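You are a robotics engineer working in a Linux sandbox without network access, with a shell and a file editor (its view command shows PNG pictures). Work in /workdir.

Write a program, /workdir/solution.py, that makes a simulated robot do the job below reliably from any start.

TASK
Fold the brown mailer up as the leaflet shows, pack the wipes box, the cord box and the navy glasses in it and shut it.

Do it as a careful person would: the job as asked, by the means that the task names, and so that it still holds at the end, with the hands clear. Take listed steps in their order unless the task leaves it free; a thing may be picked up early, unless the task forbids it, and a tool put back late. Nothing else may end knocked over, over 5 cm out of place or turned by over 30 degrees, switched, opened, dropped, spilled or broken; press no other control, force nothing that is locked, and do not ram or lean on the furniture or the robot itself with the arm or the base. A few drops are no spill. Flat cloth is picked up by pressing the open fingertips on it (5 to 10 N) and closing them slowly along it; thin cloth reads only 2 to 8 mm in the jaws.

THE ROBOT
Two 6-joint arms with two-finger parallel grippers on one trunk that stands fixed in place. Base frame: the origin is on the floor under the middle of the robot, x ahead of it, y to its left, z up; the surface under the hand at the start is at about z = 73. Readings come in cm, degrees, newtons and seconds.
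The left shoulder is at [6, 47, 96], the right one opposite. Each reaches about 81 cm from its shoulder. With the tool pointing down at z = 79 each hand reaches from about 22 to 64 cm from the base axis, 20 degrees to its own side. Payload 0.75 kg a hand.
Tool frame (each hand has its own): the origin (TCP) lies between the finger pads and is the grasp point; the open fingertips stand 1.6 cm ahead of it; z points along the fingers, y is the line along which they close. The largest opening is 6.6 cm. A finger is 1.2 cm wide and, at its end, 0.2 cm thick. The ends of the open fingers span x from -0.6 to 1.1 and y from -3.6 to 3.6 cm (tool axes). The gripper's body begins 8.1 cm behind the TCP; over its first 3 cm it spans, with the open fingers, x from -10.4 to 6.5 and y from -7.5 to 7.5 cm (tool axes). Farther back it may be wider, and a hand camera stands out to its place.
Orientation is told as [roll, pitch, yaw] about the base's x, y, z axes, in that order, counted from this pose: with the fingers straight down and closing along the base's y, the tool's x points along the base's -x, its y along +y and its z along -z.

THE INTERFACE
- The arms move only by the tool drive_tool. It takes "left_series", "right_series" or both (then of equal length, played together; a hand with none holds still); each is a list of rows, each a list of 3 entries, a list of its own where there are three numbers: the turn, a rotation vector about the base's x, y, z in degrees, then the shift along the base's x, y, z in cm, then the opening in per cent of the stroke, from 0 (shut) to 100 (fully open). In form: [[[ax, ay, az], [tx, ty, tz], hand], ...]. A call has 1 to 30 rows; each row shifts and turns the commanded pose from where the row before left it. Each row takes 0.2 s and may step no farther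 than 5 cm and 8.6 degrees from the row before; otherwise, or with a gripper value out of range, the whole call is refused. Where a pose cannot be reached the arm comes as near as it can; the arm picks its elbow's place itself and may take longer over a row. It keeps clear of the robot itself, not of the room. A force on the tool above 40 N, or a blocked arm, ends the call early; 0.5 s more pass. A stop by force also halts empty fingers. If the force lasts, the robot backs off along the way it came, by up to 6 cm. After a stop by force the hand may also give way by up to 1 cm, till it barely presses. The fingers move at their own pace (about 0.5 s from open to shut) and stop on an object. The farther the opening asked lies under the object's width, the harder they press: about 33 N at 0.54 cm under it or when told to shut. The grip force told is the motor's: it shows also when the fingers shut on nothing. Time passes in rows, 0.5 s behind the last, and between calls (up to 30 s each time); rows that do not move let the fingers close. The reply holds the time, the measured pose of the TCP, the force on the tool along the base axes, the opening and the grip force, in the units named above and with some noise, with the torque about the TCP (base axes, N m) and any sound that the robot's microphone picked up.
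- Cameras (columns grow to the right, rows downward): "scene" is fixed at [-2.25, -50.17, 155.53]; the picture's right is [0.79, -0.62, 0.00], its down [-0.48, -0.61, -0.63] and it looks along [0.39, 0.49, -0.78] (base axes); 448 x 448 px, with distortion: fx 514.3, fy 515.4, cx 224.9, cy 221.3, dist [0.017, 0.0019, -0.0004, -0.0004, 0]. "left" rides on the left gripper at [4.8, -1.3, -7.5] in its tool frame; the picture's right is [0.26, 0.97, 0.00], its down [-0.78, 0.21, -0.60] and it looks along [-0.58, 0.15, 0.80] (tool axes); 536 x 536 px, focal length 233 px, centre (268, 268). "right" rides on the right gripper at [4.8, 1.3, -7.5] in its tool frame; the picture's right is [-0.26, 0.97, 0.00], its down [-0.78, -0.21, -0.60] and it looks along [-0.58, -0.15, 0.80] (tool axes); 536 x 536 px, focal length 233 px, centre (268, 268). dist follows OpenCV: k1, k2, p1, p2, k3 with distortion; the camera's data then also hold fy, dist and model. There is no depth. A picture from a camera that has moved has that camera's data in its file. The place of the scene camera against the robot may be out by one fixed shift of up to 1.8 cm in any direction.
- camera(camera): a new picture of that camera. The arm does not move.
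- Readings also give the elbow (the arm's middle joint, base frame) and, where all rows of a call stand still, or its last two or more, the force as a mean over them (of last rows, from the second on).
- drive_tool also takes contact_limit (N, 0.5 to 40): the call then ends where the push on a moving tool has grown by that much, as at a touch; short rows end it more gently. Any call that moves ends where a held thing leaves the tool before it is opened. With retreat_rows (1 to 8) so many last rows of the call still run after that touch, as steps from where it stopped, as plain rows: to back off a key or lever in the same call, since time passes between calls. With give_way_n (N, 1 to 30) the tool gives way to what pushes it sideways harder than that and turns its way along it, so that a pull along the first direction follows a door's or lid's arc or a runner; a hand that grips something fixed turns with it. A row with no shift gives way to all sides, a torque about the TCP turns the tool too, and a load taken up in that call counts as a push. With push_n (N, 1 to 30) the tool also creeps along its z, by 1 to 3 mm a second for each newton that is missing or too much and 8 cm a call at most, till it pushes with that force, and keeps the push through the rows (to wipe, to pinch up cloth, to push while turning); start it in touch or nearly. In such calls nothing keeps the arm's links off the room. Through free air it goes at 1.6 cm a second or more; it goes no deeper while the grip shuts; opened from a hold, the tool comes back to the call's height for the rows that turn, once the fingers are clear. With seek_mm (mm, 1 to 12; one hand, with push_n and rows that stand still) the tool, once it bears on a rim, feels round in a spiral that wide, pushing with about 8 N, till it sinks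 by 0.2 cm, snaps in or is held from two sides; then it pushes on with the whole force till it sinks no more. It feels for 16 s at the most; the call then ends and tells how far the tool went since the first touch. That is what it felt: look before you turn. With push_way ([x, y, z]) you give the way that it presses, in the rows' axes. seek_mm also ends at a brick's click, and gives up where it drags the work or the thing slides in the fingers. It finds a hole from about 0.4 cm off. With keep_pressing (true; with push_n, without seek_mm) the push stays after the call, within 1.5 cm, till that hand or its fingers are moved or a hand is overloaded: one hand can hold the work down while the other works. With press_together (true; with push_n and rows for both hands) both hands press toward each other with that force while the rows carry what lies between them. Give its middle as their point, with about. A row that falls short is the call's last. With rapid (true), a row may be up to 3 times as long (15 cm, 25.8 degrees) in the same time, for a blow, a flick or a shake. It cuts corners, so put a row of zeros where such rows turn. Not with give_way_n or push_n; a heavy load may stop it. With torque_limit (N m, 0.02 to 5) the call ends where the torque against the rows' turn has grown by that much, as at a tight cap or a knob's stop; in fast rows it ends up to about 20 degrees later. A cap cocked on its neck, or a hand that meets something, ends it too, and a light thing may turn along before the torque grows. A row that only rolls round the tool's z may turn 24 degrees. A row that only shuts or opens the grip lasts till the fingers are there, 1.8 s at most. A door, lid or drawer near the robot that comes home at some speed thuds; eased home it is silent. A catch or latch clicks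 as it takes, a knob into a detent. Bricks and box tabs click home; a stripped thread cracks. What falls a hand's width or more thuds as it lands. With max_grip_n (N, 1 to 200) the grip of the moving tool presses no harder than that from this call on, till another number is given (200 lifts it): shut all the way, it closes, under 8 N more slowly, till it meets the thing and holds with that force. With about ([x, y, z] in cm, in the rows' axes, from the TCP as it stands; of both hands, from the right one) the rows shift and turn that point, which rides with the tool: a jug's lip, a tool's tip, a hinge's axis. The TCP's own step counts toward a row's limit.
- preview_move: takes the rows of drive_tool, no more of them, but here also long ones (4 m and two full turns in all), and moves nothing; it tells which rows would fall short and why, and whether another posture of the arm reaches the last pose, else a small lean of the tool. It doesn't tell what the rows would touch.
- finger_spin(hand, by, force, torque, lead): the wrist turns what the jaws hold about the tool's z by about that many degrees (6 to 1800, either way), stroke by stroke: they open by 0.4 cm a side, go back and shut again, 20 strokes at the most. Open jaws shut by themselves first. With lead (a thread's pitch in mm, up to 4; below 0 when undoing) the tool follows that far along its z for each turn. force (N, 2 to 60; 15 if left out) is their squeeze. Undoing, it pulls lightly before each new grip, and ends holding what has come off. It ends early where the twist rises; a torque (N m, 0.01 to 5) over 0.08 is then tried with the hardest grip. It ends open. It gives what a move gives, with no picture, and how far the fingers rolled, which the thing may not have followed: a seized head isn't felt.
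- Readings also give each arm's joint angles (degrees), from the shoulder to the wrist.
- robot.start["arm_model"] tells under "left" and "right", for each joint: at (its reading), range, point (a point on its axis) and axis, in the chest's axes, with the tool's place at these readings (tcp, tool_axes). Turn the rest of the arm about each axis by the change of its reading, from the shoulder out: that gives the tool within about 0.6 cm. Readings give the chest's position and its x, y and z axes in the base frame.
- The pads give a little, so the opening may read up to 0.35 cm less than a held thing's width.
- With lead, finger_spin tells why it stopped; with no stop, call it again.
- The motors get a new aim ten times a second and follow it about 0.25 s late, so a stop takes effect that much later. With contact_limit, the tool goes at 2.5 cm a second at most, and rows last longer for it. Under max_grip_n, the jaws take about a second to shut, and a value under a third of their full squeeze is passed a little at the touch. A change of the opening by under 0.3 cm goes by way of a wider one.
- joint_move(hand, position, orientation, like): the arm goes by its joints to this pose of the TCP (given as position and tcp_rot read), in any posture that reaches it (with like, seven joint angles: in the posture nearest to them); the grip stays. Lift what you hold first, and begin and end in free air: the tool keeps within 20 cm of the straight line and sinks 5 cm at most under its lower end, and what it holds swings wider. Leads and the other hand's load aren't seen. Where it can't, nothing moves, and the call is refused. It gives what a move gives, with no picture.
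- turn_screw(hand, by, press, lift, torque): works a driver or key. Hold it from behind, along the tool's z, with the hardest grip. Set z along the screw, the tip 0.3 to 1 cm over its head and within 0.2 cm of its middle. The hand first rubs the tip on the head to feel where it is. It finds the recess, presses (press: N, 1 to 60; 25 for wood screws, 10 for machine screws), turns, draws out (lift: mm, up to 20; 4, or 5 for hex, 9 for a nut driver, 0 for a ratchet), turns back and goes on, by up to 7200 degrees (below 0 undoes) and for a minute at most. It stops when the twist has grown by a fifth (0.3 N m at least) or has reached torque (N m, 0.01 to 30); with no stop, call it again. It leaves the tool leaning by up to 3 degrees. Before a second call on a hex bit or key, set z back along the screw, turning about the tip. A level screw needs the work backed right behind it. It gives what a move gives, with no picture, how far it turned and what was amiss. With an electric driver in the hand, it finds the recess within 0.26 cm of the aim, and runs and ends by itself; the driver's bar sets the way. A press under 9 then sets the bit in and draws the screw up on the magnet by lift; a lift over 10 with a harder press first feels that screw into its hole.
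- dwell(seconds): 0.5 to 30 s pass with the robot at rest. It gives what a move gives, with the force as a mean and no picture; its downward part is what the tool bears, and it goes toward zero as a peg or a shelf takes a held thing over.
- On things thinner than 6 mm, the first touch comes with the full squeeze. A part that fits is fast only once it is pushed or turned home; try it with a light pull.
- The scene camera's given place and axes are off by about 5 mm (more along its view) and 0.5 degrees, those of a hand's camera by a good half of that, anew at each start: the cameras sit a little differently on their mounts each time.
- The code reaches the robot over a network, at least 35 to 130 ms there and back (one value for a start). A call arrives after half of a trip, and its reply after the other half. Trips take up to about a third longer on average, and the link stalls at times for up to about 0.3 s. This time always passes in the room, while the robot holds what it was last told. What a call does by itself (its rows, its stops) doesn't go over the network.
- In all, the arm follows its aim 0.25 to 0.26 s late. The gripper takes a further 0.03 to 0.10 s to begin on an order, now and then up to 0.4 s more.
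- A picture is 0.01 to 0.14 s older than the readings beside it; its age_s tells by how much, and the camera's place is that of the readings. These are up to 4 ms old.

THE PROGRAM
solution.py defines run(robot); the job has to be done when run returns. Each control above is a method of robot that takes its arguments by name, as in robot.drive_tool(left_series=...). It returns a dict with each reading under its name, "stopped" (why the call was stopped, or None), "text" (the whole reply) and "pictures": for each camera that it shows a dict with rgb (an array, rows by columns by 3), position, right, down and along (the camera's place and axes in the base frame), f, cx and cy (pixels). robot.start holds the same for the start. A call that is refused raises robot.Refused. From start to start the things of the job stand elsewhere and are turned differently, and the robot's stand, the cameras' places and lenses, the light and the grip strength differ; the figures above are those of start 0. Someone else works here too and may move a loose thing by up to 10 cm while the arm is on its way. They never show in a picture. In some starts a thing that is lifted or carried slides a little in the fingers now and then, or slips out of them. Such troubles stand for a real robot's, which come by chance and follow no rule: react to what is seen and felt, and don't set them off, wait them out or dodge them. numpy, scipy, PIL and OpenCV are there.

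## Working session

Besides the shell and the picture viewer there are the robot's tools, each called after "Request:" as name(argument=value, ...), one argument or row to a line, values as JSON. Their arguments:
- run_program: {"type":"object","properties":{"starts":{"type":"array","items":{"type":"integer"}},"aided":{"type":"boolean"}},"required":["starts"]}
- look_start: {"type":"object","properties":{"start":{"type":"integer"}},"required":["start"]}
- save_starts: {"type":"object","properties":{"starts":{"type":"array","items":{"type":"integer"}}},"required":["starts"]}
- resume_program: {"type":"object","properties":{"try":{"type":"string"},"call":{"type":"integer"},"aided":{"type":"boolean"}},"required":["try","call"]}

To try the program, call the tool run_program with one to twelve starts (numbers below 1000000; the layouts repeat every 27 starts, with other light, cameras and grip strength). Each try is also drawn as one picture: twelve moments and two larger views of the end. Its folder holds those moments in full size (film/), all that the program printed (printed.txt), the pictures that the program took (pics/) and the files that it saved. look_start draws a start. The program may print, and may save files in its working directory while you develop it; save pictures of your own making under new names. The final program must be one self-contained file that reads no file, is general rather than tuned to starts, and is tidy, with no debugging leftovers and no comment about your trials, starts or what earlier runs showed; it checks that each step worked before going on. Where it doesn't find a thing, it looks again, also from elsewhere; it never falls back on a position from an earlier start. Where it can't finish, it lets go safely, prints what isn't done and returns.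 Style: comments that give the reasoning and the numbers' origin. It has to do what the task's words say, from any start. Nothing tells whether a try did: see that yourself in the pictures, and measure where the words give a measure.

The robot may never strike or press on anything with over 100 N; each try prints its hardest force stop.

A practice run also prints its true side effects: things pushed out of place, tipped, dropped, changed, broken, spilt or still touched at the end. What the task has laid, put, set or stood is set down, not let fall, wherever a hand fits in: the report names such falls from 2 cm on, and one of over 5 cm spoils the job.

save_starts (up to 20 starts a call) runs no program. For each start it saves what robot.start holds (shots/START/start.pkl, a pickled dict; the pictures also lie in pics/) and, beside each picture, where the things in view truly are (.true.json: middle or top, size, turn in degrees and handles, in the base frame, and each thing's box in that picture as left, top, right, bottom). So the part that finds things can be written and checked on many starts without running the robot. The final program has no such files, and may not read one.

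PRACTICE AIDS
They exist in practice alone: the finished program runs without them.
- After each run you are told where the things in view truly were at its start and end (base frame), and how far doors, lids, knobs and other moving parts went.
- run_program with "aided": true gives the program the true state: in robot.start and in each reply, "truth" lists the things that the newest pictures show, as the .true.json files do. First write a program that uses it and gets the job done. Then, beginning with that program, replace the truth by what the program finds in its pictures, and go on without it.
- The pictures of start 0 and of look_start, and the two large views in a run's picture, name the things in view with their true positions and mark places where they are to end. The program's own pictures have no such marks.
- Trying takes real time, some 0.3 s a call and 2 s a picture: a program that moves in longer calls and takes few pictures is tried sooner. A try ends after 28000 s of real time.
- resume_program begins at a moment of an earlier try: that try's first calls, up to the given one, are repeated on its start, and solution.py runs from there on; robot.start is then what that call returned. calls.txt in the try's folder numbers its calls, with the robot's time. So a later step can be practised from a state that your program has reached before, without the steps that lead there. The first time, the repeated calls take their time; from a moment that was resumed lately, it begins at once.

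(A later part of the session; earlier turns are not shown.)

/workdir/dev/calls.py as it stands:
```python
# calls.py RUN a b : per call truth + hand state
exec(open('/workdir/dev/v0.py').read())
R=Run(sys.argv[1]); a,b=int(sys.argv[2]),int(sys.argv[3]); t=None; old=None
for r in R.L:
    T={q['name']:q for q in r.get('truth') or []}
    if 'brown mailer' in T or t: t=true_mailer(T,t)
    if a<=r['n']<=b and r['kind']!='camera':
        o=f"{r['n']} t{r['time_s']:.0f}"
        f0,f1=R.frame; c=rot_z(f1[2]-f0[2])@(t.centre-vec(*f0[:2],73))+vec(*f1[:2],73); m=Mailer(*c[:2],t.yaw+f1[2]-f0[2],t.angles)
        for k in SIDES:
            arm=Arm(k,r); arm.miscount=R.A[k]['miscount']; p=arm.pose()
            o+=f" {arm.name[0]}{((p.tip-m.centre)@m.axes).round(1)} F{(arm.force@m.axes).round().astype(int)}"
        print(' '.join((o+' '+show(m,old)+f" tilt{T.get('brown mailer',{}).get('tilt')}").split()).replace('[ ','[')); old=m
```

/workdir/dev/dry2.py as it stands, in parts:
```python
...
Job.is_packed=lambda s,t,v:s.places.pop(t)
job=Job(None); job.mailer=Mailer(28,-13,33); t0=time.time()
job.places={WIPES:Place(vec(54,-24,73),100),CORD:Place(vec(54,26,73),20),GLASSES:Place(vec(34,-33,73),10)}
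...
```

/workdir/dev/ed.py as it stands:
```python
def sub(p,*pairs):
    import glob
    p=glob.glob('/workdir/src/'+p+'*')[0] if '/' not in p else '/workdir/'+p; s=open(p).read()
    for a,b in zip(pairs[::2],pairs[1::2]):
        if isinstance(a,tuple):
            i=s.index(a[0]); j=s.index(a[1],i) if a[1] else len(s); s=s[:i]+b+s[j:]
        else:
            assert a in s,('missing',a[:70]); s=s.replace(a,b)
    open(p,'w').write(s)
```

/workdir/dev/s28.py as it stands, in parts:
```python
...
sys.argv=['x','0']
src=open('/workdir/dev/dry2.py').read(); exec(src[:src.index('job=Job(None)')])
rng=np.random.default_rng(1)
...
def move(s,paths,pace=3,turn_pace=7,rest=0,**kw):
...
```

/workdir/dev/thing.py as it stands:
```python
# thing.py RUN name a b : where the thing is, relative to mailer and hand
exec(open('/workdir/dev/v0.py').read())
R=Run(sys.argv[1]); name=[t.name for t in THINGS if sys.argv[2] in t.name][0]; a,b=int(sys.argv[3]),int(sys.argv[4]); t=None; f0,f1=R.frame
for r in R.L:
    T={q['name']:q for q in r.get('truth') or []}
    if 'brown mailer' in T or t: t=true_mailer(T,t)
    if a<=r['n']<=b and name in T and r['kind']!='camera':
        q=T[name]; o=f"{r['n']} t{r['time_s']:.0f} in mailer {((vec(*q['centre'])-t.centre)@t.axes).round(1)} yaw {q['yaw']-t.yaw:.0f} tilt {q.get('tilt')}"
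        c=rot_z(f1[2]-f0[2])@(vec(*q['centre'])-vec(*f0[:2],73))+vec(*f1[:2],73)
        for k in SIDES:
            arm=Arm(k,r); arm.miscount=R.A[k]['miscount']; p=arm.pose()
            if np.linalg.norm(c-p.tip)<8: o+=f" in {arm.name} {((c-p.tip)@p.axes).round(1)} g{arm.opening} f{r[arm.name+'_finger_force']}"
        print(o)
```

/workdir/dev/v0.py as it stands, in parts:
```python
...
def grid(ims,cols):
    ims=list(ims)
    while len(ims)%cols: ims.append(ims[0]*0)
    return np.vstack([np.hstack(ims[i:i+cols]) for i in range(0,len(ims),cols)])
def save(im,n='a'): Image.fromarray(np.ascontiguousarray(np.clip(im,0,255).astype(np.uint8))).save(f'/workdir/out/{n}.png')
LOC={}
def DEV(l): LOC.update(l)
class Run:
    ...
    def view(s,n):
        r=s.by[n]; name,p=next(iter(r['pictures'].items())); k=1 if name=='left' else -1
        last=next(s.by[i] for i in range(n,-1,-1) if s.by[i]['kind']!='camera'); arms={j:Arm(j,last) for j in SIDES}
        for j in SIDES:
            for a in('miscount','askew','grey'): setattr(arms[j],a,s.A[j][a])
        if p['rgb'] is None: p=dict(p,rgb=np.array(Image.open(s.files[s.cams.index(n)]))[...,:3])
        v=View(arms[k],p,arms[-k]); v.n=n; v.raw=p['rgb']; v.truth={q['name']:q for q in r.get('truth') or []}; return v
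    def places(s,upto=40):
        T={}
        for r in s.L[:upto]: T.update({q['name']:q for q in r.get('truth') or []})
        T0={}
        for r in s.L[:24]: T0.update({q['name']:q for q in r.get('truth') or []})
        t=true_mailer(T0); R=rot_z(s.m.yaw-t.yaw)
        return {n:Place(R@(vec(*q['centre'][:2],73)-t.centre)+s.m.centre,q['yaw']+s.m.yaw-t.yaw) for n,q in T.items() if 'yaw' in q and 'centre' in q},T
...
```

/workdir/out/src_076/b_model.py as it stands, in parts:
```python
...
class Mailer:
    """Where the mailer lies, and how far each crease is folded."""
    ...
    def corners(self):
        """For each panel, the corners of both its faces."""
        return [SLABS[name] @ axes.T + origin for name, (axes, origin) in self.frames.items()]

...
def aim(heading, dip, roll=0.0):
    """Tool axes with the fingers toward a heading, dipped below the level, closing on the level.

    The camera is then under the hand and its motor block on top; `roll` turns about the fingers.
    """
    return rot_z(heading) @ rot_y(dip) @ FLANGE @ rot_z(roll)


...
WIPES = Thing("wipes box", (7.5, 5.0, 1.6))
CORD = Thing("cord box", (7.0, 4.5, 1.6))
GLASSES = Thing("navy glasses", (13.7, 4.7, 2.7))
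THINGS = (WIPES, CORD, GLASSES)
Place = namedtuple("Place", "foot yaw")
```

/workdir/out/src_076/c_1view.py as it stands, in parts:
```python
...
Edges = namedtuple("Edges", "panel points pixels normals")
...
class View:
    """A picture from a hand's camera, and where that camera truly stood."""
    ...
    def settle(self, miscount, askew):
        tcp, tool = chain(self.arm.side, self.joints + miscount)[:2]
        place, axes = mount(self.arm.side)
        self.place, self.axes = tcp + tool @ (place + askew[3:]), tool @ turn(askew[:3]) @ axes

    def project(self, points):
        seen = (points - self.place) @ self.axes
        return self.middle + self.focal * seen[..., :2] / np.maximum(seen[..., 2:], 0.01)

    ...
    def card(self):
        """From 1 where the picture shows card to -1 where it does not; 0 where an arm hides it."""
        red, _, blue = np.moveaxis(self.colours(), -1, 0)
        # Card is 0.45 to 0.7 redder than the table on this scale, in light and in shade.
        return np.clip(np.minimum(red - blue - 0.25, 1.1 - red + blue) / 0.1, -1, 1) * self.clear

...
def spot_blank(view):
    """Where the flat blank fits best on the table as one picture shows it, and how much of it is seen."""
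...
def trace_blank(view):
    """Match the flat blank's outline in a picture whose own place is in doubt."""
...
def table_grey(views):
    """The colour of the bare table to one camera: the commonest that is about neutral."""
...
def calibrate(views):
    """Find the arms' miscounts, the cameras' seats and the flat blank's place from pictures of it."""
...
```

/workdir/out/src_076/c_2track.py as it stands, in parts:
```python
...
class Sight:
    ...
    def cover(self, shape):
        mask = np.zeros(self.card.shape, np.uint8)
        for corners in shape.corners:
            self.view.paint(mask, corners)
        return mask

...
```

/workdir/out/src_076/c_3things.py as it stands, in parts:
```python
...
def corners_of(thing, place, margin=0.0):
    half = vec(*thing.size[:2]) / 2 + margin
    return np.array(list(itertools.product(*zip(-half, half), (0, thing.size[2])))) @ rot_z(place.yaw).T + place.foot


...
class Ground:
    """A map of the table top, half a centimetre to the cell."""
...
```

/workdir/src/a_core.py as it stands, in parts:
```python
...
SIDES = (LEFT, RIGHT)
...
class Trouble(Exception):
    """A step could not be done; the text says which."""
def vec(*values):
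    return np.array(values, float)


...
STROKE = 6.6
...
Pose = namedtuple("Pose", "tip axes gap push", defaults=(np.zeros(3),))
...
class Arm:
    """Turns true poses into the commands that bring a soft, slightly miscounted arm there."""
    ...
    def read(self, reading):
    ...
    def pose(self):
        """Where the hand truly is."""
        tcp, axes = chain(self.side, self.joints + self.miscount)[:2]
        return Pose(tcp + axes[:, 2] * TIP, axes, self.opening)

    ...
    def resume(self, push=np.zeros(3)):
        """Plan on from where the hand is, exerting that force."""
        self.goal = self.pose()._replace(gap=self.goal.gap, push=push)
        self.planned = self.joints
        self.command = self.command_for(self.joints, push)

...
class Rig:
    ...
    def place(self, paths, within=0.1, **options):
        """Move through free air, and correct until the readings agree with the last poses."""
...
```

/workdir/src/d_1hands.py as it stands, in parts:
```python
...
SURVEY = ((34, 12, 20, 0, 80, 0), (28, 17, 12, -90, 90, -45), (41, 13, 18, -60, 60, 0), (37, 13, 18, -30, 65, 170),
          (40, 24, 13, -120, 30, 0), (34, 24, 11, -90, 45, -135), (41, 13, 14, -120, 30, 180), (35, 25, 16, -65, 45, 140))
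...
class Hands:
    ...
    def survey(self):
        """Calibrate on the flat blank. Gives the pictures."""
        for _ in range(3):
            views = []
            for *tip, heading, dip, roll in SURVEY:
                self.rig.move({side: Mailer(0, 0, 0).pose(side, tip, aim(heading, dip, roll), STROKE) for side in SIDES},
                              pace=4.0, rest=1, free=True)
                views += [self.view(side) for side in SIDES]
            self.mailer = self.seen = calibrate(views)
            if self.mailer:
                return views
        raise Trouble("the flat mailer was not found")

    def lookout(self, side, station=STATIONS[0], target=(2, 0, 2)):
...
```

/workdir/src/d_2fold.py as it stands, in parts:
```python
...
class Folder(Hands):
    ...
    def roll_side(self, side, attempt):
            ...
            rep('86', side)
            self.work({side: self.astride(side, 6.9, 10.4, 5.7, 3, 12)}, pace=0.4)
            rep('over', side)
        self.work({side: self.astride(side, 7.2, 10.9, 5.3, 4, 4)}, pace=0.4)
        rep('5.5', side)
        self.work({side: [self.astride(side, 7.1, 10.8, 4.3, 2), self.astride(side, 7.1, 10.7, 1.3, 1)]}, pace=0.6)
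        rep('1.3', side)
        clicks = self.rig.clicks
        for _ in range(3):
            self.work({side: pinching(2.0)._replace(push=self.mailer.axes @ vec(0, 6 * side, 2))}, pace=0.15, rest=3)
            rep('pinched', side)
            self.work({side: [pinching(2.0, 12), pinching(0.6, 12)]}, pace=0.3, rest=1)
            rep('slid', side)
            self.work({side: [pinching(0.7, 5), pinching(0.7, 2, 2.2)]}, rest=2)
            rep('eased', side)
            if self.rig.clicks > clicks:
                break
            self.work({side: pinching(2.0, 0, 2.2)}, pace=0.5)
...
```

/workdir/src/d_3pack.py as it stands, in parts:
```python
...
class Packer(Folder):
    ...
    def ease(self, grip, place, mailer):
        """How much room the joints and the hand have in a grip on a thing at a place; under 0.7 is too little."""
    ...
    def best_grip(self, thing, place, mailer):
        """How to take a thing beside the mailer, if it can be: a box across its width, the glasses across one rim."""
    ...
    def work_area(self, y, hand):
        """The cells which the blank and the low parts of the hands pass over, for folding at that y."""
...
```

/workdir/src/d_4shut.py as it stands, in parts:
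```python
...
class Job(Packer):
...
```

```bash
cd /workdir; cp -r src out/src_078; grep -A48 "== pack('navy glasses',) 0" runs/078_start44/rep.txt | cut -c1-210; echo; grep -A60 "== pack('cord box',) 0" runs/078_start49/rep.txt | grep -vE "pinch|let go|hover|105:|clip:" | cut -c1-210; tail -18 runs/078_start49/rep.txt | cut -c1-200; cat runs/078_start50/rep.txt
```

```text
451 == pack('navy glasses',) 0 t932 |
  454 navy glasses at [ 28.6 -29.2] 24 err [-0.01 -0.08] -0
457 hover True [0. 0.]: |
  457 navy glasses at [ 28.6 -29.2] 24 err [-0.01 -0.08] -0
459 hover False [-3.8 0.2]: |
459 !! the navy glasses is no longer where it was t949 l p[1.7 17.8 21.5] e[-0.1 0.1 -0. ] F[1 0 -1] g6.6 r p[-7.5 -30.6 3.8] e[0. 0. 0.] F[1 1 2] g6.6 |
468 look fit0.86 err(-0.1,-0.0,-0) tL-5 iL+5 tR-5 iR+5: |
468 == pack('navy glasses',) 1 t960 |
474 look fit0.85 err(-0.1,-0.0,-0) tL-5 iL+5 tR-5 iR+5: |
  477 navy glasses at [ 22.8 -28.8] 16 err [-0.11  0.05] -1
479 hover True [0. -0.2]: |
  479 navy glasses at [ 22.8 -29. ] 18 err [-0.11 -0.15] 1
482 hover True [0. 0.]: |
  482 navy glasses at [ 22.8 -29. ] 18 err [-0.11 -0.15] 1
487 grip: r p[-13.1 -30.5 0.9] e[0.1 0.1 0. ] F[0 0 -1] g4.52 |
491 look fit0.81 err(0.0,-0.1,0) tL-5 iL+5: | M(47.5,14.2,-19.8)
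491 !! the mailer has been pushed away t996 l p[-9.2 3.3 21.4] e[-0.2 0. -0. ] F[1 0 0] g6.6 r p[-5.3 -17.1 9.4] e[0. 0. 0.] F[-1 -5 0] g4.5 |
  route risk 41 right
502 look fit0.85 err(-0.0,0.0,-0) tL-5 iL+5: |
502 == pack('navy glasses',) 2 t1019 |
505 dragged: l p[-10.5 -6.4 6.1] e[-1.3 -0.5 -1.2] F[2 1 -1] g0.0 r p[-3.2 -23.8 5.2] e[-0.1 -1.1 -2.2] F[1 3 -2] g0.0 | M(40.2,9.5,6.5) tR=93 iR=87
512 look fit0.86 err(-0.0,0.0,-0) tL-4 iL+4: | M(42.2,11.4,-7.9) l=-22 wL=-1
515 dragged: l p[-6.8 -0.5 6.4] e[-1.4 -0.3 -0.9] F[1 0 1] g0.0 r p[-3. -19.4 5. ] e[-0.1 -1.5 -2.3] F[2 2 -1] g0.0 | M(40.0,7.9,2.4)
522 look fit0.85 err(-0.1,-0.0,-0) tL-5 iL+5: | M(41.3,9.2,-7.1)
525 dragged: l p[-6.2 2. 6.4] e[-1.5 -0.2 -0.9] F[2 1 4] g0.0 r p[-2.5 -17.3 4.7] e[0. -1.8 -2.6] F[1 2 -1] g0.0 | M(39.6,6.0,-2.7) tilt2
532 look fit0.87 err(-0.1,0.0,-0) tL-5 iL+5: | M(40.0,7.1,-7.5)
535 dragged: l p[-5.3 3.9 6.3] e[-1.6 -0.4 -1. ] F[2 2 4] g0.0 r p[-1. -15.6 4.4] e[0.3 -2.2 -2.9] F[1 2 -2] g0.0 | M(39.0,5.6,-4.0) tR=95 iR=85
542 look fit0.86 err(-0.1,0.0,-0) tL-5 iL+5 tR-5 iR+5: | M(39.1,6.5,-6.6) f=88
548 look fit0.87 err(-0.1,-0.0,-0) tL-5 iL+5 tR-5 iR+5: |
  551 navy glasses at [ 22.8 -29.2] 18 err [-0.21 -0.06] -0
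553 hover True [0. 0.]: |
  553 navy glasses at [ 22.8 -29.2] 18 err [-0.21 -0.06] -0
556 hover False [0. 0.]: |
  556 navy glasses at [ 22.8 -29.2] 18 err [-0.21 -0.06] -0
560 grip: r p[-8.9 -36.1 1. ] e[0. 0. 0.1] F[1 1 -1] g4.51 |
564 look fit0.86 err(-0.1,-0.1,0) tL-5 iL+5 tR-5 iR+5: | M(45.9,8.3,-4.6)
564 !! the mailer has been pushed away t1126 l p[-6.6 15.1 21.7] e[-0.1 -0. 0. ] F[1 0 -2] g6.59 r p[-8.4 -5.3 9.6] e[0. 0. 0.] F[-3 -5 0] g4.49 |
  route risk 22 right
  # 566 ['stopped in row 26 (right hand): the held thing left the tool; the commanded pose is now the measured one']
575 look fit0.86 err(-0.0,-0.0,-0) tL-5 iL+5 tR-5 iR+5: | M(46.9,7.9,0.6)
575 == pack('navy glasses',) 3 t1151 |
578 dragged: l p[-11. 3.9 6.5] e[-0.9 -0.2 -0.9] F[3 0 3] g0.0 r p[-11.4 -14.3 5.3] e[-1.2 -0.6 -2.1] F[1 2 -2] g0.0 | M(41.5,5.7,13.9) tilt1
585 look fit0.87 err(-0.1,-0.0,-0) tL-5 iL+5: | M(43.0,6.8,1.8)
588 dragged: l p[-7.5 5.2 6.3] e[-1.4 -0.1 -1. ] F[2 1 2] g0.0 r p[-7.7 -13.5 5.1] e[-1.2 -0.9 -2.2] F[2 2 -1] g0.0 | M(41.2,5.6,7.9) tR=93 iR=87 tilt2
595 look fit0.87 err(-0.1,-0.0,0) tL-5 iL+5: | M(42.0,6.6,0.0)
598 dragged: l p[-6.1 5.1 6.8] e[-1.1 -0.2 -0.5] F[3 0 5] g0.0 r p[-6.3 -13.7 4.6] e[-1.2 -1.2 -2.7] F[2 1 -1] g0.0 | M(39.4,4.3,5.2)
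605 look fit0.86 err(-0.1,-0.1,-0) tL-5 iL+5: | M(40.1,5.0,0.0)
608 dragged: l p[-4.4 6.6 6.9] e[-1.2 -0.4 -0.4] F[3 1 7] g0.0 r p[-4.5 -12.3 4.3] e[-1.3 -1.4 -3. ] F[2 1 0] g0.0 | M(38.9,3.7,2.2)
615 look fit0.84 err(-0.1,0.0,-0) tL-5 iL+5 tR+4: | M(39.0,4.1,0.0)

442 == pack('cord box',) 0 t886 |
  445 cord box at [55.  27.2] 142 err [ 0.21 -0.26] -2
  447 cord box at [55.2 27. ] 146 err [ 0.41 -0.46] 2
  451 cord box at [55.2 27. ] 146 err [ 0.41 -0.46] 2
457 grip: l p[16.8 26.4 0.5] e[-0.2 -0.1 -0. ] F[3 -1 0] g4.45 |
461 look fit0.87 err(-0.0,-0.0,-0) tR-5 iR+5: |
  # 462 ['stopped in row 1 (left hand): the held thing left the tool; the commanded pose is now the measured one']
462 !! an arm was stopped t918 l p[-2. 2.5 9.5] e[0. 0. 0.] F[0 -1 0] g0.23 r p[1.2 -17.7 21.4] e[0. 0. 0.] F[1 0 1] g6.59 |
471 look fit0.82 err(-0.1,-0.1,-0) tR-5 iR+5: |
471 == pack('cord box',) 1 t932 |
477 look fit0.82 err(-0.1,-0.1,-0) tR-5 iR+5: |
477 == pack('navy glasses',) 0 t939 |
  480 navy glasses at [ 37.4 -29.6] 352 err [-0.19 -0.12] 0
  482 navy glasses at [ 37.4 -29.6] 352 err [-0.19 -0.12] 0
  484 navy glasses at [ 37.4 -29.6] 352 err [-0.19 -0.12] 0
487 grip: r p[2. -30.3 0.8] e[0.1 0.2 -0.1] F[-1 -1 1] g4.49 |
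491 look fit0.71 err(-0.2,-0.1,-0) tR-5 iR+5: |
495 set: r p[0.4 -3.5 3.2] e[-0. -0.3 0.1] F[-2 -2 1] g4.52 |
505 look fit0.79 err(-0.1,-0.1,-0) tR-5 iR+5: |
505 == crease_tuck(-1,) 0 t988 |
515 tuck: r p[5.3 -4.6 15.9] e[0.1 -0. 0.6] F[-1 -3 1] g0.23 | M(38.3,0.5,-0.2) t=116 wL=2 tilt1
527 look fit0.79 err(-0.1,-0.2,-0) tR-5 iR+5: |
527 == fold_wing(1, False) 0 t1032 |
554 look fit0.79 err(-0.1,-0.1,-0) tR-5 iR+5: |
554 == fold_wing(-1, True) 0 t1096 |
572 58: r p[0.7 -5.3 9.4] e[-0.2 0.2 0.3] F[-1 1 6] g0.59 | b=91 l=53
581 look fit0.85 err(-0.1,-0.0,0) tR-5 iR+5: | M(40.1,1.6,2.7) l=22 wR=103
581 == shut_lid(-1,) 0 t1168 |
584 held: l p[-1.5 8.8 7.3] e[0.2 -0.1 -0.1] F[-1 1 18] g4.64 | tL=95 iL=85
586 look fit0.87 err(-0.1,0.0,0) f+4 tL-5 iL+5 tR-5 iR+5: |
588 112: r p[-0.4 -1. 9.6] e[0.3 -0. -0.2] F[-6 -4 3] g6.12 | M(40.2,1.7,3.5) l=52 t=115 wL=99
589 entered: r p[-1.6 -1. 8.3] e[0.6 0. 0.4] F[-2 -1 6] g4.49 | M(40.5,1.8,4.9) l=65 wL=105
590 76: r p[-2.9 -1.2 7.9] e[0.6 -0.2 -0.3] F[0 1 5] g6.04 | l=82 t=96 wL=98
592 shut: r p[-2.7 -1.2 8.1] e[0.9 -0.2 1.1] F[-3 -7 20] g5.85 |
599 look fit0.89 err(-0.1,-0.2,-0) t-6 iL+6 iR+5: | M(40.2,1.6,4.6)
599 == shut_lid(-1,) 1 t1203 |
602 shut: r p[-3.1 -0.8 8.2] e[0.7 0.2 1.3] F[-2 -4 21] g5.97 | b=87 l=87 t=90
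609 look fit0.88 err(-0.1,-0.1,-0) iL+5 iR+4: | M(40.0,1.1,3.6)
609 END: |
563 let go: | wR=45
567 105: r p[6.6 -8.6 11.6] e[0.3 -0.5 -0. ] F[-2 -4 0] g4.99 | M(39.4,0.3,3.8) l=-17 wR=100
569 clip: r p[7.3 -5.9 11.5] e[0.5 -0.4 0.2] F[-2 -4 1] g0.59 | M(39.5,0.7,3.8) wR=172 tilt1
571 let go: | M(39.3,1.2,2.0)
572 58: r p[0.7 -5.3 9.4] e[-0.2 0.2 0.3] F[-1 1 6] g0.59 | b=91 l=53
581 look fit0.85 err(-0.1,-0.0,0) tR-5 iR+5: | M(40.1,1.6,2.7) l=22 wR=103
581 == shut_lid(-1,) 0 t1168 |
584 held: l p[-1.5 8.8 7.3] e[0.2 -0.1 -0.1] F[-1 1 18] g4.64 | tL=95 iL=85
586 look fit0.87 err(-0.1,0.0,0) f+4 tL-5 iL+5 tR-5 iR+5: |
588 112: r p[-0.4 -1. 9.6] e[0.3 -0. -0.2] F[-6 -4 3] g6.12 | M(40.2,1.7,3.5) l=52 t=115 wL=99
589 entered: r p[-1.6 -1. 8.3] e[0.6 0. 0.4] F[-2 -1 6] g4.49 | M(40.5,1.8,4.9) l=65 wL=105
590 76: r p[-2.9 -1.2 7.9] e[0.6 -0.2 -0.3] F[0 1 5] g6.04 | l=82 t=96 wL=98
592 shut: r p[-2.7 -1.2 8.1] e[0.9 -0.2 1.1] F[-3 -7 20] g5.85 |
599 look fit0.89 err(-0.1,-0.2,-0) t-6 iL+6 iR+5: | M(40.2,1.6,4.6)
599 == shut_lid(-1,) 1 t1203 |
602 shut: r p[-3.1 -0.8 8.2] e[0.7 0.2 1.3] F[-2 -4 21] g5.97 | b=87 l=87 t=90
609 look fit0.88 err(-0.1,-0.1,-0) iL+5 iR+4: | M(40.0,1.1,3.6)
609 END: |
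cal 12 12
cal 12 12
cal 12 12
75 ABORT the flat mailer was not found:
```

```bash
cd /workdir && python3 dev/thing.py 78_49 cord 461 464; python3 dev/thing.py 78_49 cord 494 505 | tail -2; python3 dev/thing.py 78_49 wipes 494 505 | tail -1; python3 dev/thing.py 78_49 glasses 493 505; python3 dev/thing.py 78_49 cord 586 609; echo; python3 dev/calls.py 78_44 487 490; python3 dev/thing.py 78_44 glasses 487 490;  python3 dev/calls.py 78_44 560 563; python3 dev/thing.py 78_44 glasses 560 567; sed -n '60,220p' src/c_1view.py
```

```text
462 t918 in mailer [-2.   2.5  3.1] yaw -180 tilt 39 in left [2.2 0.1 6. ] g0.23 f0.0
463 t920 in mailer [-2.   2.5  3.1] yaw -180 tilt 39 in left [2.1 0.  6. ] g1.76 f0.1
464 t921 in mailer [-2.   2.5  3.1] yaw -180 tilt 39 in left [2.1 0.  6. ] g1.76 f0.0
500 t986 in mailer [-2.   2.5  3.1] yaw -180 tilt 39
503 t988 in mailer [-2.   2.5  3.1] yaw -180 tilt 39
503 t988 in mailer [ 0.2 -2.9  1.1] yaw 1 tilt 0
493 t969 in mailer [-0.2  0.   8.6] yaw -89 tilt 11 in right [ 3.2  0.  -0.5] g4.49 f7.7
494 t970 in mailer [0.1 0.  8.8] yaw -89 tilt 11 in right [ 3.3 -0.  -0.4] g4.49 f8.5
495 t972 in mailer [ 0.1 -0.2  3.9] yaw -89 tilt 13 in right [ 3.3  0.  -0.7] g4.52 f8.5
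496 t974 in mailer [1.2 0.6 2.9] yaw -110 tilt 13 in right [4.2 0.9 0.3] g5.5 f0.0
497 t976 in mailer [1.2 0.6 2.9] yaw -110 tilt 13
499 t982 in mailer [1.2 0.6 2.9] yaw -110 tilt 13
500 t986 in mailer [1.2 0.6 2.9] yaw -110 tilt 13
503 t988 in mailer [1.2 0.6 2.9] yaw -110 tilt 13
587 t1180 in mailer [-1.5  2.4  1.1] yaw -180 tilt 0
588 t1185 in mailer [-1.5  2.4  1.1] yaw -180 tilt 0
589 t1189 in mailer [-1.4  2.5  1.1] yaw -180 tilt 0
590 t1192 in mailer [-1.4  2.5  1.1] yaw -180 tilt 0 in right [-0.3 -2.5  7.6] g6.04 f0.2
591 t1194 in mailer [-1.5  2.4  1.1] yaw -180 tilt 0 in right [-0.3 -2.5  7.6] g6.01 f0.3
592 t1196 in mailer [-1.5  2.4  1.1] yaw -180 tilt 0
593 t1198 in mailer [-1.4  2.4  1.1] yaw -180 tilt 0
594 t1201 in mailer [-1.4  2.4  1.1] yaw -180 tilt 0
597 t1203 in mailer [-1.4  2.4  1.1] yaw -180 tilt 0
600 t1211 in mailer [-1.4  2.5  1.1] yaw -180 tilt 0
601 t1212 in mailer [-1.4  2.5  1.1] yaw -180 tilt 0
602 t1214 in mailer [-1.4  2.5  1.1] yaw -180 tilt 0
603 t1216 in mailer [-1.4  2.5  1.1] yaw -180 tilt 0
604 t1219 in mailer [-1.4  2.5  1.1] yaw -180 tilt 0
607 t1221 in mailer [-1.4  2.5  1.1] yaw -180 tilt 0

487 t989 l[1.6 17.4 21.4] F[1 0 -1] r[-13.2 -30.5 0.9] F[0 0 -1] M(38.6,2.8,1.0) f=90 b=89 l=-19 beL=89 feL=90 oL=90 tL=95 iL=85 beR=89 feR=90 oR=90 tR=95 iR=85 tilt0
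488 t991 l[1.6 17.4 21.4] F[1 0 -1] r[-13.2 -30.4 8. ] F[0 0 -3] M(38.6,2.8,1.0) tilt0
489 t996 l[-9.2 3.1 21.4] F[1 0 0] r[-5.1 -17.3 9.4] F[-1 -5 0] M(47.5,14.2,-19.9) tilt0
487 t989 in mailer [-16.3 -31.4   1.3] yaw 16 tilt 4 in right [ 3.2  0.  -0.4] g4.52 f6.8
488 t991 in mailer [-15.6 -31.1   6.8] yaw 17 tilt 28 in right [2.5 0.  1.2] g4.52 f6.8
489 t996 in mailer [ -5.7 -15.    7.9] yaw -74 tilt 38 in right [2.3 0.1 1.5] g4.5 f6.7
560 t1120 l[-0.7 17.4 21.7] F[1 0 -1] r[-9. -36. 1.] F[1 1 -1] M(39.1,6.5,-6.8) f=88 b=88 l=-21 beL=89 feL=89 oL=90 tL=95 iL=85 beR=89 feR=89 oR=90 tR=95 iR=85 tilt0
561 t1121 l[-0.7 17.4 21.7] F[1 1 -1] r[-8.9 -35.9 8. ] F[0 -1 -2] M(39.1,6.5,-6.8) tilt0
562 t1126 l[-6.7 15. 21.7] F[1 0 -2] r[-8.5 -5.4 9.6] F[-3 -5 0] M(45.9,8.3,-4.6) tilt0
560 t1120 in mailer [-11.7 -37.3   1.3] yaw 25 tilt 5 in right [ 3.  -0.  -0.3] g4.51 f6.2
561 t1121 in mailer [-11.1 -36.9   6.8] yaw 26 tilt 27 in right [ 2.4 -0.   1.2] g4.51 f7.6
562 t1126 in mailer [-8.1 -3.9  7.5] yaw -99 tilt 52 in right [1.6 0.  2.1] g4.49 f7.5
565 t1134 in mailer [ -7.  -28.8   8.4] yaw -40 tilt 66 in right [ 0.8 -0.   2.3] g4.49 f8.2
566 t1140 in mailer [-22.1 -36.5   6. ] yaw 20 tilt 47 in right [ 0.8 -0.1 -2.1] g3.58 f6.5
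567 t1141 in mailer [-22.1 -36.5   6.1] yaw 20 tilt 47 in right [ 0.8 -0.  -2.1] g3.56 f7.0
        place, axes = mount(self.arm.side)
        self.place, self.axes = tcp + tool @ (place + askew[3:]), tool @ turn(askew[:3]) @ axes

    def project(self, points):
        seen = (points - self.place) @ self.axes
        return self.middle + self.focal * seen[..., :2] / np.maximum(seen[..., 2:], 0.01)

    def paint(self, image, corners, value=1):
        """Draw a convex body, without the part that lies behind the lens."""
        depth = (corners - self.place) @ self.axes[:, 2] - 1.0
        if depth.max() <= 0:
            return
        if depth.min() < 0:
            a, b = np.nonzero((depth[:, None] > 0) & (depth <= 0))
            cuts = corners[a] + (corners[b] - corners[a]) * (depth[a] / (depth[a] - depth[b]))[:, None]
            corners = np.vstack([corners[depth > 0], cuts])
        scale = len(image) / len(self.brown)
        paint(image, (self.project(corners) + 0.5) * scale - 0.5, value)

    def colours(self):
        """Logarithms of red, green and blue against those of the bare table."""
        return np.log((self.rgb + 4) / (self.arm.grey + 4)).astype(np.float32)

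    def card(self):
        """From 1 where the picture shows card to -1 where it does not; 0 where an arm hides it."""
        red, _, blue = np.moveaxis(self.colours(), -1, 0)
        # Card is 0.45 to 0.7 redder than the table on this scale, in light and in shade.
        return np.clip(np.minimum(red - blue - 0.25, 1.1 - red + blue) / 0.1, -1, 1) * self.clear

    def likeness(self, thing):
        """From 0 to 1, how much each pixel has the thing's colour and not that of the tray, the tin or the card."""
        red, green, blue = np.moveaxis(self.colours(), -1, 0)
        tests = {WIPES: (green - red - 0.15, green - blue),
                 CORD: (red - green - 0.33, 0.3 - abs(green - blue)),
                 GLASSES: (blue - green - 0.15, 0.35 - abs(green - red), -red - 0.2)}[thing]
        return np.clip(np.min(tests, 0) / 0.12, 0, 1) * self.clear

    def edges(self, points, along, outward, reach):
        """Near each point of an outline, the pixel where the brown ends, and how sharply it does."""
        pixels = self.project(points)
        tangents = self.project(points + 0.1 * along) - pixels
        tangents /= np.linalg.norm(tangents, axis=1)[:, None] + 1e-9
        normals = tangents[:, ::-1] * (-1, 1)
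        normals *= np.sign(((self.project(points + 0.1 * outward) - pixels) * normals).sum(1))[:, None]
        steps = np.arange(-reach - 1, reach + 1.01, 0.25)
        lines = pixels[:, None] + normals[:, None] * steps[:, None]
        profile = np.mean([sample(self.brown, lines + k * tangents[:, None]) for k in (-1.5, 0, 1.5)], 0)
        fall = profile[:, :-8] - profile[:, 8:]
        found = pixels + normals * steps[4:-4][fall.argmax(1)][:, None]
        return found, normals, fall.max(1) * sample(self.clear, found) * sample(self.clear, pixels)


def rim(spacing=0.6):
    """Points along the panels' outlines: the panel's number, the point and its outward normal, whether it lies on
    the crease that the panel hangs by, and whether the table lies beside it on the flat blank."""
    rows = []
    for number, panel in enumerate(PANELS.values()):
        for a, b in zip(panel.outline, np.roll(panel.outline, -1, 0)):
            count = int(np.linalg.norm(b - a) / spacing)
            rows += [(number, *(a + (b - a) * (k + 0.5) / count), 0, *unit(b - a)[::-1] * (1, -1), 0) for k in range(count)]
    rows = np.array(rows)
    panels, points, normals = rows[:, 0].astype(int), rows[:, 1:4], rows[:, 4:]
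    bare = np.min([beyond(name, points + normals * out) for name in PANELS for out in (0.3, 0.8)], 0) > 0.2
    joined = np.array([beyond(name, points + normals * 0.05) < 0 for name in PANELS])
    keep = joined.argmax(0) <= panels
    return (column[keep] for column in (panels, points, normals, joined.any(0), bare))


RIM_PANEL, RIM_POINT, RIM_NORMAL, RIM_CREASE, RIM_BARE = rim()


def spot_blank(view):
    """Where the flat blank fits best on the table as one picture shows it, and how much of it is seen."""
    cell, half = 0.8, 38
    xs, ys = np.arange(-15, 85, cell), np.arange(-60, 60, cell)
    seen = sample(view.card(), view.project(lattice(xs, ys, TABLE + CARD)))
    shape = np.zeros((2 * half + 1,) * 2, np.uint8)
    for panel in PANELS.values():
        paint(shape, panel.outline[:, ::-1] / cell + half)
    # Only a band on either side of the outline counts, for the floor is brown as well.
    stencil = (grown(shape == 0, 4) & (shape > 0)).astype(np.float32) - (grown(shape, 4) & (shape == 0))
    stencil += 0.3 * shape
    best = []
    for yaw in range(-90, 90, 3):
        turned = cv2.warpAffine(stencil, cv2.getRotationMatrix2D((half, half), yaw, 1), stencil.shape)
        _, score, _, (column, row) = cv2.minMaxLoc(cv2.matchTemplate(seen, turned, cv2.TM_CCORR))
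        best.append((score / abs(stencil).sum(), xs[row + half], ys[column + half], yaw))
    score, *place = max(best)
    return Mailer(*place), score


def trace_blank(view):
    """Match the flat blank's outline in a picture whose own place is in doubt."""
    mailer, score = spot_blank(view)
    if score < 0.15:
        return None
    flat, outward = RIM_POINT[RIM_BARE] + CARD * Z, RIM_NORMAL[RIM_BARE]

    def placed(error):
        axes = turn(error[:3])
        return axes @ mailer.axes, view.place + axes @ (mailer.centre - view.place) + error[3:]

    def misses(error):
        axes, origin = placed(error)
        return np.r_[((view.project(flat[good] @ axes.T + origin) - pixels[good]) * normals[good]).sum(1), 0.1 * error]

    error = np.zeros(6)
    for reach in (16, 12, 8, 5, 3, 3):
        axes, origin = placed(error)
        pixels, normals, fall = view.edges(flat @ axes.T + origin, np.cross(outward, Z) @ axes.T, outward @ axes.T, reach)
        good = fall > 6
        if good.sum() < 50:
            return None
        error = least_squares(misses, error, loss="cauchy", f_scale=reach / 5).x
    if np.median(abs(misses(error))) > 0.6:
        return None
    return mailer, Edges(0, flat[good], pixels[good], normals[good])


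def table_grey(views):
    """The colour of the bare table to one camera: the commonest that is about neutral."""
    points = lattice(np.arange(28, 66), np.arange(-36, 30), TABLE)
    rgb = np.vstack([sample(view.rgb * view.clear[..., None], view.project(points)).reshape(-1, 3) for view in views])
    rgb = rgb[rgb.min(1) > 50]
    warmth = np.log(rgb[:, 0] / rgb[:, 2])
    return np.median(rgb[abs(warmth - np.percentile(warmth, 20)) < 0.12], 0)


def calibrate(views):
    """Find the arms' miscounts, the cameras' seats and the flat blank's place from pictures of it."""
    arms = list(dict.fromkeys(view.arm for view in views))
    for arm in arms:
        arm.grey = table_grey([view for view in views if view.arm is arm])
    traces = {view: trace for view in views if (trace := trace_blank(view))}
    if not traces:
        return None
    # How far each is to be expected off: six joints, the camera's turn and place.
    doubt = np.tile(np.r_[1, 1, 1, 3, 2, 2.5, [0.25] * 3, [0.2] * 3], len(arms))

    def misses(unknown):
        mailer, found = Mailer(*unknown[:3]), []
        for view, (_, edges) in traces.items():
            view.settle(*np.split(unknown[3:].reshape(len(arms), -1)[arms.index(view.arm)], 2))
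            found.append(((view.project(edges.points @ mailer.axes.T + mailer.centre) - edges.pixels) * edges.normals).sum(1))
        return found

    first = np.median([(*mailer.centre[:2], mailer.yaw) for mailer, _ in traces.values()], 0)
    unknown = np.r_[first, 0 * doubt]
    for scale in (5.0, 0.6):
        unknown = least_squares(lambda x: np.concatenate([*misses(x), np.tile(x[3:] / doubt * 0.2, 25)]),
                                unknown, loss="cauchy", f_scale=scale).x
    agreeing = [view.arm for view, miss in zip(traces, misses(unknown)) if np.median(abs(miss)) < 0.9]
    DEV(locals())
    if any(agreeing.count(arm) < 0.3 * len(views) for arm in arms):
        return None
    for arm, values in zip(arms, unknown[3:].reshape(len(arms), -1)):
        arm.miscount, arm.askew = np.split(values, 2)
        arm.resume()
    for view in views:
        view.settle(view.arm.miscount, view.arm.askew)
    return Mailer(*unknown[:3])
```

```bash
cd /workdir
sed -n 1,60p src/c_1view.py; cat > dev/s29.py <<'E'
exec(open('/workdir/dev/v0.py').read())
R=Run('78_50'); V=[R.view(n) for n in R.cams[:16]]
ims=[]
for v in V:
    m,sc=spot_blank(v); t=trace_blank(v); print(v.n,v.arm.name,v.arm.grey,round(sc,2),m.centre[:2],m.yaw,t and len(t[1].points))
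    if not t: ims+=[cv2.resize(v.raw,(300,300)),cv2.resize(np.dstack([v.card()*127+127]*3),(300,300))]
save(grid(ims,4))
E
python3 dev/s29.py
```

```text
# ---------------------------------------------------------------- pictures
# Only the hands' cameras are used: an arm often hides the table from the scene camera.

Edges = namedtuple("Edges", "panel points pixels normals")


def mount(side):
    """The given place and axes (right, down, along) of a hand's camera in its tool frame."""
    return vec(4.82, -1.28 * side, -7.46), rot_z(-90 - 14.83 * side) @ rot_x(36.64) @ rot_z(180)


def sample(image, pixels):
    """The image at fractional pixels; zero outside it."""
    flat = pixels.reshape(-1, pixels.shape[-2], 2).astype(np.float32)
    return cv2.remap(image, flat, None, cv2.INTER_LINEAR).reshape(pixels.shape[:-1] + image.shape[2:])


def paint(image, pixels, value=1):
    """Fill the convex hull of the pixels."""
    corners = cv2.convexHull(np.round(np.clip(pixels, -4000, 4000) * 8).astype(np.int32))
    cv2.fillConvexPoly(image, corners, value, shift=3)


def disc(radius):
    return cv2.getStructuringElement(cv2.MORPH_ELLIPSE, (2 * radius + 1,) * 2)


def grown(mask, radius):
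    return cv2.dilate(mask.astype(np.uint8), disc(radius)) > 0


def lattice(xs, ys, z):
    return np.stack([*np.meshgrid(xs, ys, indexing="ij"), np.full((len(xs), len(ys)), z)], -1)


class View:
    """A picture from a hand's camera, and where that camera truly stood."""

    def __init__(self, arm, picture, other):
        self.arm, self.focal, self.middle = arm, picture["f"], vec(picture["cx"], picture["cy"]) - 0.5
        place, axes = mount(arm.side)
        tool = np.column_stack([picture[name] for name in ("right", "down", "along")]) @ axes.T
        self.joints = solve_joints(arm.side, picture["position"] - tool @ place, tool, arm.joints)
        self.settle(arm.miscount, arm.askew)
        self.rgb = cv2.GaussianBlur(picture["rgb"].astype(np.float32), (0, 0), 0.7)
        self.brown = self.rgb[..., 0] - self.rgb[..., 2]
        joints = chain(other.side, other.joints + other.miscount)[2]
        cube = np.array(list(itertools.product((-3.0, 3.0), repeat=3)))
        limbs = [np.vstack([a + cube, b + cube]) for a, b in (joints[1:3], joints[2:4])]
        hidden = np.zeros(self.brown.shape, np.uint8)
        for part in (*hand_parts(arm.side, arm.pose())[:2], *hand_parts(other.side, other.pose()), *limbs):
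            self.paint(hidden, part)
        hidden[[0, -1]] = hidden[:, [0, -1]] = 1
        self.clear = (~grown(hidden, 6)).astype(np.float32)

    def settle(self, miscount, askew):
        tcp, tool = chain(self.arm.side, self.joints + miscount)[:2]
        place, axes = mount(self.arm.side)
2 left [161.59 164.86 170.88] 0.46 [35.4  5.6] 24 156
3 right [169.84 170.92 177.92] 0.31 [37.8  4. ] 24 79
5 left [161.59 164.86 170.88] 0.4 [34.6  5.6] 24 141
6 right [169.84 170.92 177.92] 0.39 [36.2  4.8] 27 125
8 left [161.59 164.86 170.88] 0.41 [34.6  6.4] 24 138
9 right [169.84 170.92 177.92] 0.35 [33.8 -0. ] 33 160
12 left [161.59 164.86 170.88] 0.47 [35.4  6.4] 24 160
13 right [169.84 170.92 177.92] 0.43 [36.2  2.4] 30 166
15 left [161.59 164.86 170.88] 0.55 [34.6  3.2] 24 168
16 right [169.84 170.92 177.92] 0.22 [ 44.2 -10.4] 54 None
18 left [161.59 164.86 170.88] 0.48 [35.4  4. ] 24 148
19 right [169.84 170.92 177.92] 0.3 [30.6  4. ] 30 None
21 left [161.59 164.86 170.88] 0.42 [35.4  4.8] 24 147
22 right [169.84 170.92 177.92] 0.31 [41.  -2.4] 48 None
24 left [161.59 164.86 170.88] 0.57 [34.6  4. ] 24 195
25 right [169.84 170.92 177.92] 0.31 [33.   9.6] -60 None
```

View /workdir/out/a.png

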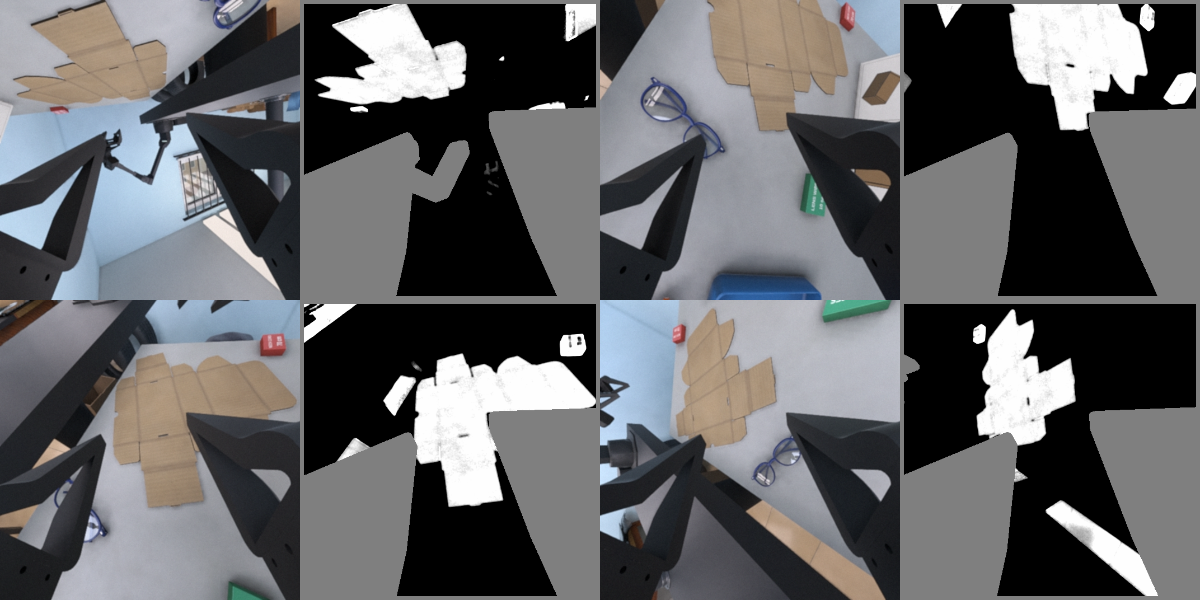

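```bash
cd /workdir && python3 - <<'E'
exec(open('dev/ed.py').read())
sub('c_1',('def calibrate(views):',''),'''def calibrate(views):
    """Find the arms' miscounts, the cameras' seats and the flat blank's place from pictures of it."""
    def errors(unknown, arm):
        return np.split(unknown[3:].reshape(len(arms), -1)[arms.index(arm)], 2)

    def misses(unknown):
        mailer, found = Mailer(*unknown[:3]), []
        for view, (_, edges) in traces.items():
            view.settle(*errors(unknown, view.arm))
            found.append(((view.project(edges.points @ mailer.axes.T + mailer.centre) - edges.pixels) * edges.normals).sum(1))
        return found

    arms = list(dict.fromkeys(view.arm for view in views))
    for arm in arms:
        arm.grey = table_grey([view for view in views if view.arm is arm])
    # How far each is to be expected off: six joints, the camera's turn and place.
    doubt = np.tile(np.r_[1, 1, 1, 3, 2, 2.5, [0.25] * 3, [0.2] * 3], len(arms))
    traces = {}
    # With a large miscount, the slanting views only match once the others have roughly told it.
    for _ in range(2):
        traces.update({view: trace for view in views if (trace := trace_blank(view))})
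        if not traces:
            return None
        unknown = np.r_[np.median([(*mailer.centre[:2], mailer.yaw) for mailer, _ in traces.values()], 0), 0 * doubt]
        for scale in (5.0, 0.6):
            unknown = least_squares(lambda x: np.concatenate([*misses(x), np.tile(x[3:] / doubt * 0.2, 25)]),
                                    unknown, loss="cauchy", f_scale=scale).x
        for view in views:
            view.settle(*errors(unknown, view.arm))
    agreeing = [view.arm for view, miss in zip(traces, misses(unknown)) if np.median(abs(miss)) < 0.9]
    DEV(locals())
    if any(agreeing.count(arm) < 5 for arm in arms):
        return None
    for arm in arms:
        arm.miscount, arm.askew = errors(unknown, arm)
        arm.resume()
    return Mailer(*unknown[:3])
''','"panel points pixels normals"','"points pixels normals"','Edges(0, flat','Edges(flat')
sub('d_1',('        for _ in range(3):\n            views = []','        raise Trouble("the flat mailer'),'''        views = []
        for x, y in ((0, 0), (-3, 4), (3, -4)):
            for *tip, heading, dip, roll in SURVEY:
                self.rig.move({side: Mailer(x, y, 0).pose(side, tip, aim(heading, dip, roll), STROKE) for side in SIDES},
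                              pace=4.0, rest=1, free=True)
                views += [self.view(side) for side in SIDES]
            self.mailer = self.seen = calibrate(views)
            if self.mailer:
                return views
''','''"""Calibrate on the flat blank. Gives the pictures."""''','''"""Calibrate on the flat blank, if need be from further places. Gives the pictures."""''')
E
grep -n "Edges" src/*.py; cat > dev/s30.py <<'E'
exec(open('/workdir/dev/v0.py').read())
import time
for run in sys.argv[1:]:
    R=Run(run); arms={k:Arm(k,R.L[0]) for k in SIDES}; V=[]
    for n in R.cams[:16]:
        r=R.by[n]; name,p=next(iter(r['pictures'].items())); k=1 if name=='left' else -1
        last=next(R.by[i] for i in range(n,-1,-1) if R.by[i]['kind']!='camera')
        for a in arms.values(): a.read(last)
        V.append(View(arms[k],dict(p,rgb=np.array(Image.open(R.files[R.cams.index(n)]))[...,:3]),arms[-k]))
    t=time.time(); m=calibrate(V)
    print(run,len(LOC['traces']),len(LOC['agreeing']),m.centre[:2],round(m.yaw,1),*(f"{arms[k].miscount.round(1)} d{abs(arms[k].miscount-R.A[k]['miscount']).max():.2f}" for k in SIDES),f'{time.time()-t:.0f}s')
E
python3 dev/s30.py 78_50 78_36 78_44 & python3 dev/s30.py 78_49 78_40 78_42; wait; head -qn1 runs/07[568]_*/rep.txt | tr '\n' ' '
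```

```text
src/c_1view.py:6:Edges = namedtuple("Edges", "points pixels normals")
src/c_1view.py:176:    return mailer, Edges(flat[good], pixels[good], normals[good])
78_50 16 16 [35.82  4.34] 25.4 [-0.1  0.2 -0.2 -0.5 -1.1  0.1] d1.09 [-2.  -0.6  0.2  4.8  0.4 -1.8] d4.80 10s
78_36 16 16 [33.63 12.15] 4.0 [ 1.9 -0.3  0.2 -3.5  1.1 -4.7] d0.12 [ 1.   0.  -0.2 -0.5 -2.3  0.3] d0.01 15s
78_44 16 16 [23.7   1.76] 8.3 [ 0.4 -0.2  0.3 -0.8 -1.2 -0.6] d0.00 [ 1.  -0.1  0.1 -2.3 -1.6 -1.8] d0.01 7s
78_49 16 16 [32.4   2.64] 2.0 [-0.  -0.1 -0.4 -2.6 -1.3 -3. ] d0.00 [ 0.1  0.1 -0.1 -1.6  0.6  3.3] d0.00 10s
78_40 16 16 [30.82 -3.44] -27.0 [-0.1  0.1 -0.1 -0.1  0.  -2.2] d0.03 [ 1.3  0.2  0.1 -4.4 -0.1 -0.8] d0.06 15s
78_42 16 16 [30.72 -0.98] 18.5 [ 1.7 -0.4  0.3 -5.  -0.7  1.6] d0.08 [-0.8  0.1 -0.2  1.3  0.2  2.1] d0.02 7s
cal 16 16 cal 16 16 cal 15 15 cal 15 15 cal 13 13 cal 15 15 cal 14 14 cal 15 14 cal 16 16 cal 15 15 cal 16 16 cal 15 15 cal 16 16 cal 15 15 cal 14 14 cal 16 14 cal 14 13 cal 15 15 cal 15 15 cal 16 14 cal 15 15 cal 15 15 cal 16 16 cal 16 16 cal 16 16 cal 16 16 cal 15 15 cal 16 16 cal 16 16 cal 12 12 
```

```bash
cd /workdir && cat > dev/jb.py <<'E'
# offline job from a saved state
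import sys
ARGV=sys.argv; sys.argv=['x','0']
exec(open('/workdir/dev/v0.py').read())
_s,_t=spot_thing,track
src=open('/workdir/dev/dry2.py').read(); exec(src[:src.index('job=Job(None)')])
sys.argv=ARGV
def job_at(R,n):
    global job
    A,M,T,F,G,P,O=pickle.loads(zlib.decompress(R.S[n])); j=job=Job(None)
    for k in A: j.arms[k].miscount=A[k]['miscount']; j.arms[k].goal=Pose(*A[k]['goal'])
    j.mailer=j.seen=Mailer(*M); j.__dict__.update(O); j.places={t:Place(*P[t.name]) for t in THINGS if t.name in P}
    if G: j.ground=Ground.__new__(Ground); j.ground.__dict__.update(G)
    return j
def map_of(j,extra=None):
    g=j.ground; im=np.zeros(g.table.shape+(3,)); im[g.table]=150
    if extra is not None: im[extra]+=(0,50,50)
    im[g.clutter]=(255,0,255); im[g.cover(j.mailer.corners())]=(160,110,60)
    for t,p in j.places.items(): im[g.cover([corners_of(t,p)])]={WIPES:(0,200,0),CORD:(220,0,0),GLASSES:(0,0,220)}[t]
    return cv2.resize(im[::-1,::-1],None,fx=2,fy=2,interpolation=0)
E
cat > dev/s31.py <<'E'
exec(open('/workdir/dev/jb.py').read())
R=Run('78_36'); j=job_at(R,max(R.S)); print(j.places)
a=map_of(j,j.work_area(1,1))
for x in range(52,64,2): print(x,[ (round(j.ease(g,Place(vec(x,y,73),90),j.mailer),1) if (g:=j.best_grip(WIPES,Place(vec(x,y,73),90),j.mailer)) else None) for y in range(-30,-16,2)])
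R=Run('77_36'); j=job_at(R,max(R.S))
save(np.hstack([a,map_of(j)]))
E
python3 dev/s31.py; sed -n 3,14p runs/078_start36/rep.txt | cut -c1-120
```

```text
{Thing(name='wipes box', size=(7.5, 5.0, 1.6)): Place(foot=array([ 63.4, -21.4,  73. ]), yaw=92), Thing(name='cord box', size=(7.0, 4.5, 1.6)): Place(foot=array([45.6, 36.6, 73. ]), yaw=126), Thing(name='navy glasses', size=(13.7, 4.7, 2.7)): Place(foot=array([ 54.2, -20.2,  73. ]), yaw=64)}
52 [3, 3, 3, 3, 3, 3, 3]
54 [3, 3, 3, 3, 3, 3, 3]
56 [3, 3, 3, 3, 3, 3, 3]
58 [3, 3, 3, 3, 3, 3, 3]
60 [3, 3, 3, 3, 3, 3, np.float64(2.5)]
62 [3, 3, 3, np.float64(2.6), np.float64(1.6), None, None]
37 spot (1, 1) cost 1.0: |
37 == move_aside('navy glasses')) 0 t50 |
  39 navy glasses at [ 47.2 -14.8] 20 err [-0.11 -0.09] -0
39 aside Place(foot=([54., -20., 73.]), yaw=65): |
43 hover True [0. 0.]: |
  43 navy glasses at [ 47.2 -14.8] 20 err [-0.11 -0.09] -0
46 hover True [0. 0.]: |
  46 navy glasses at [ 47.2 -14.8] 20 err [-0.11 -0.09] -0
49 grip: r p[14.8 -26.9 0.9] e[0.1 0. 0. ] F[-2 -2 1] g4.5 |
51 set: r p[19.8 -30.7 0.9] e[0.2 -0. 0. ] F[-2 -1 5] g4.49 |
  54 navy glasses at [ 54.2 -20.2] 64 err [-0.01 -0.12] -1
54 == lift_lid(1,) 0 t77 |
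```

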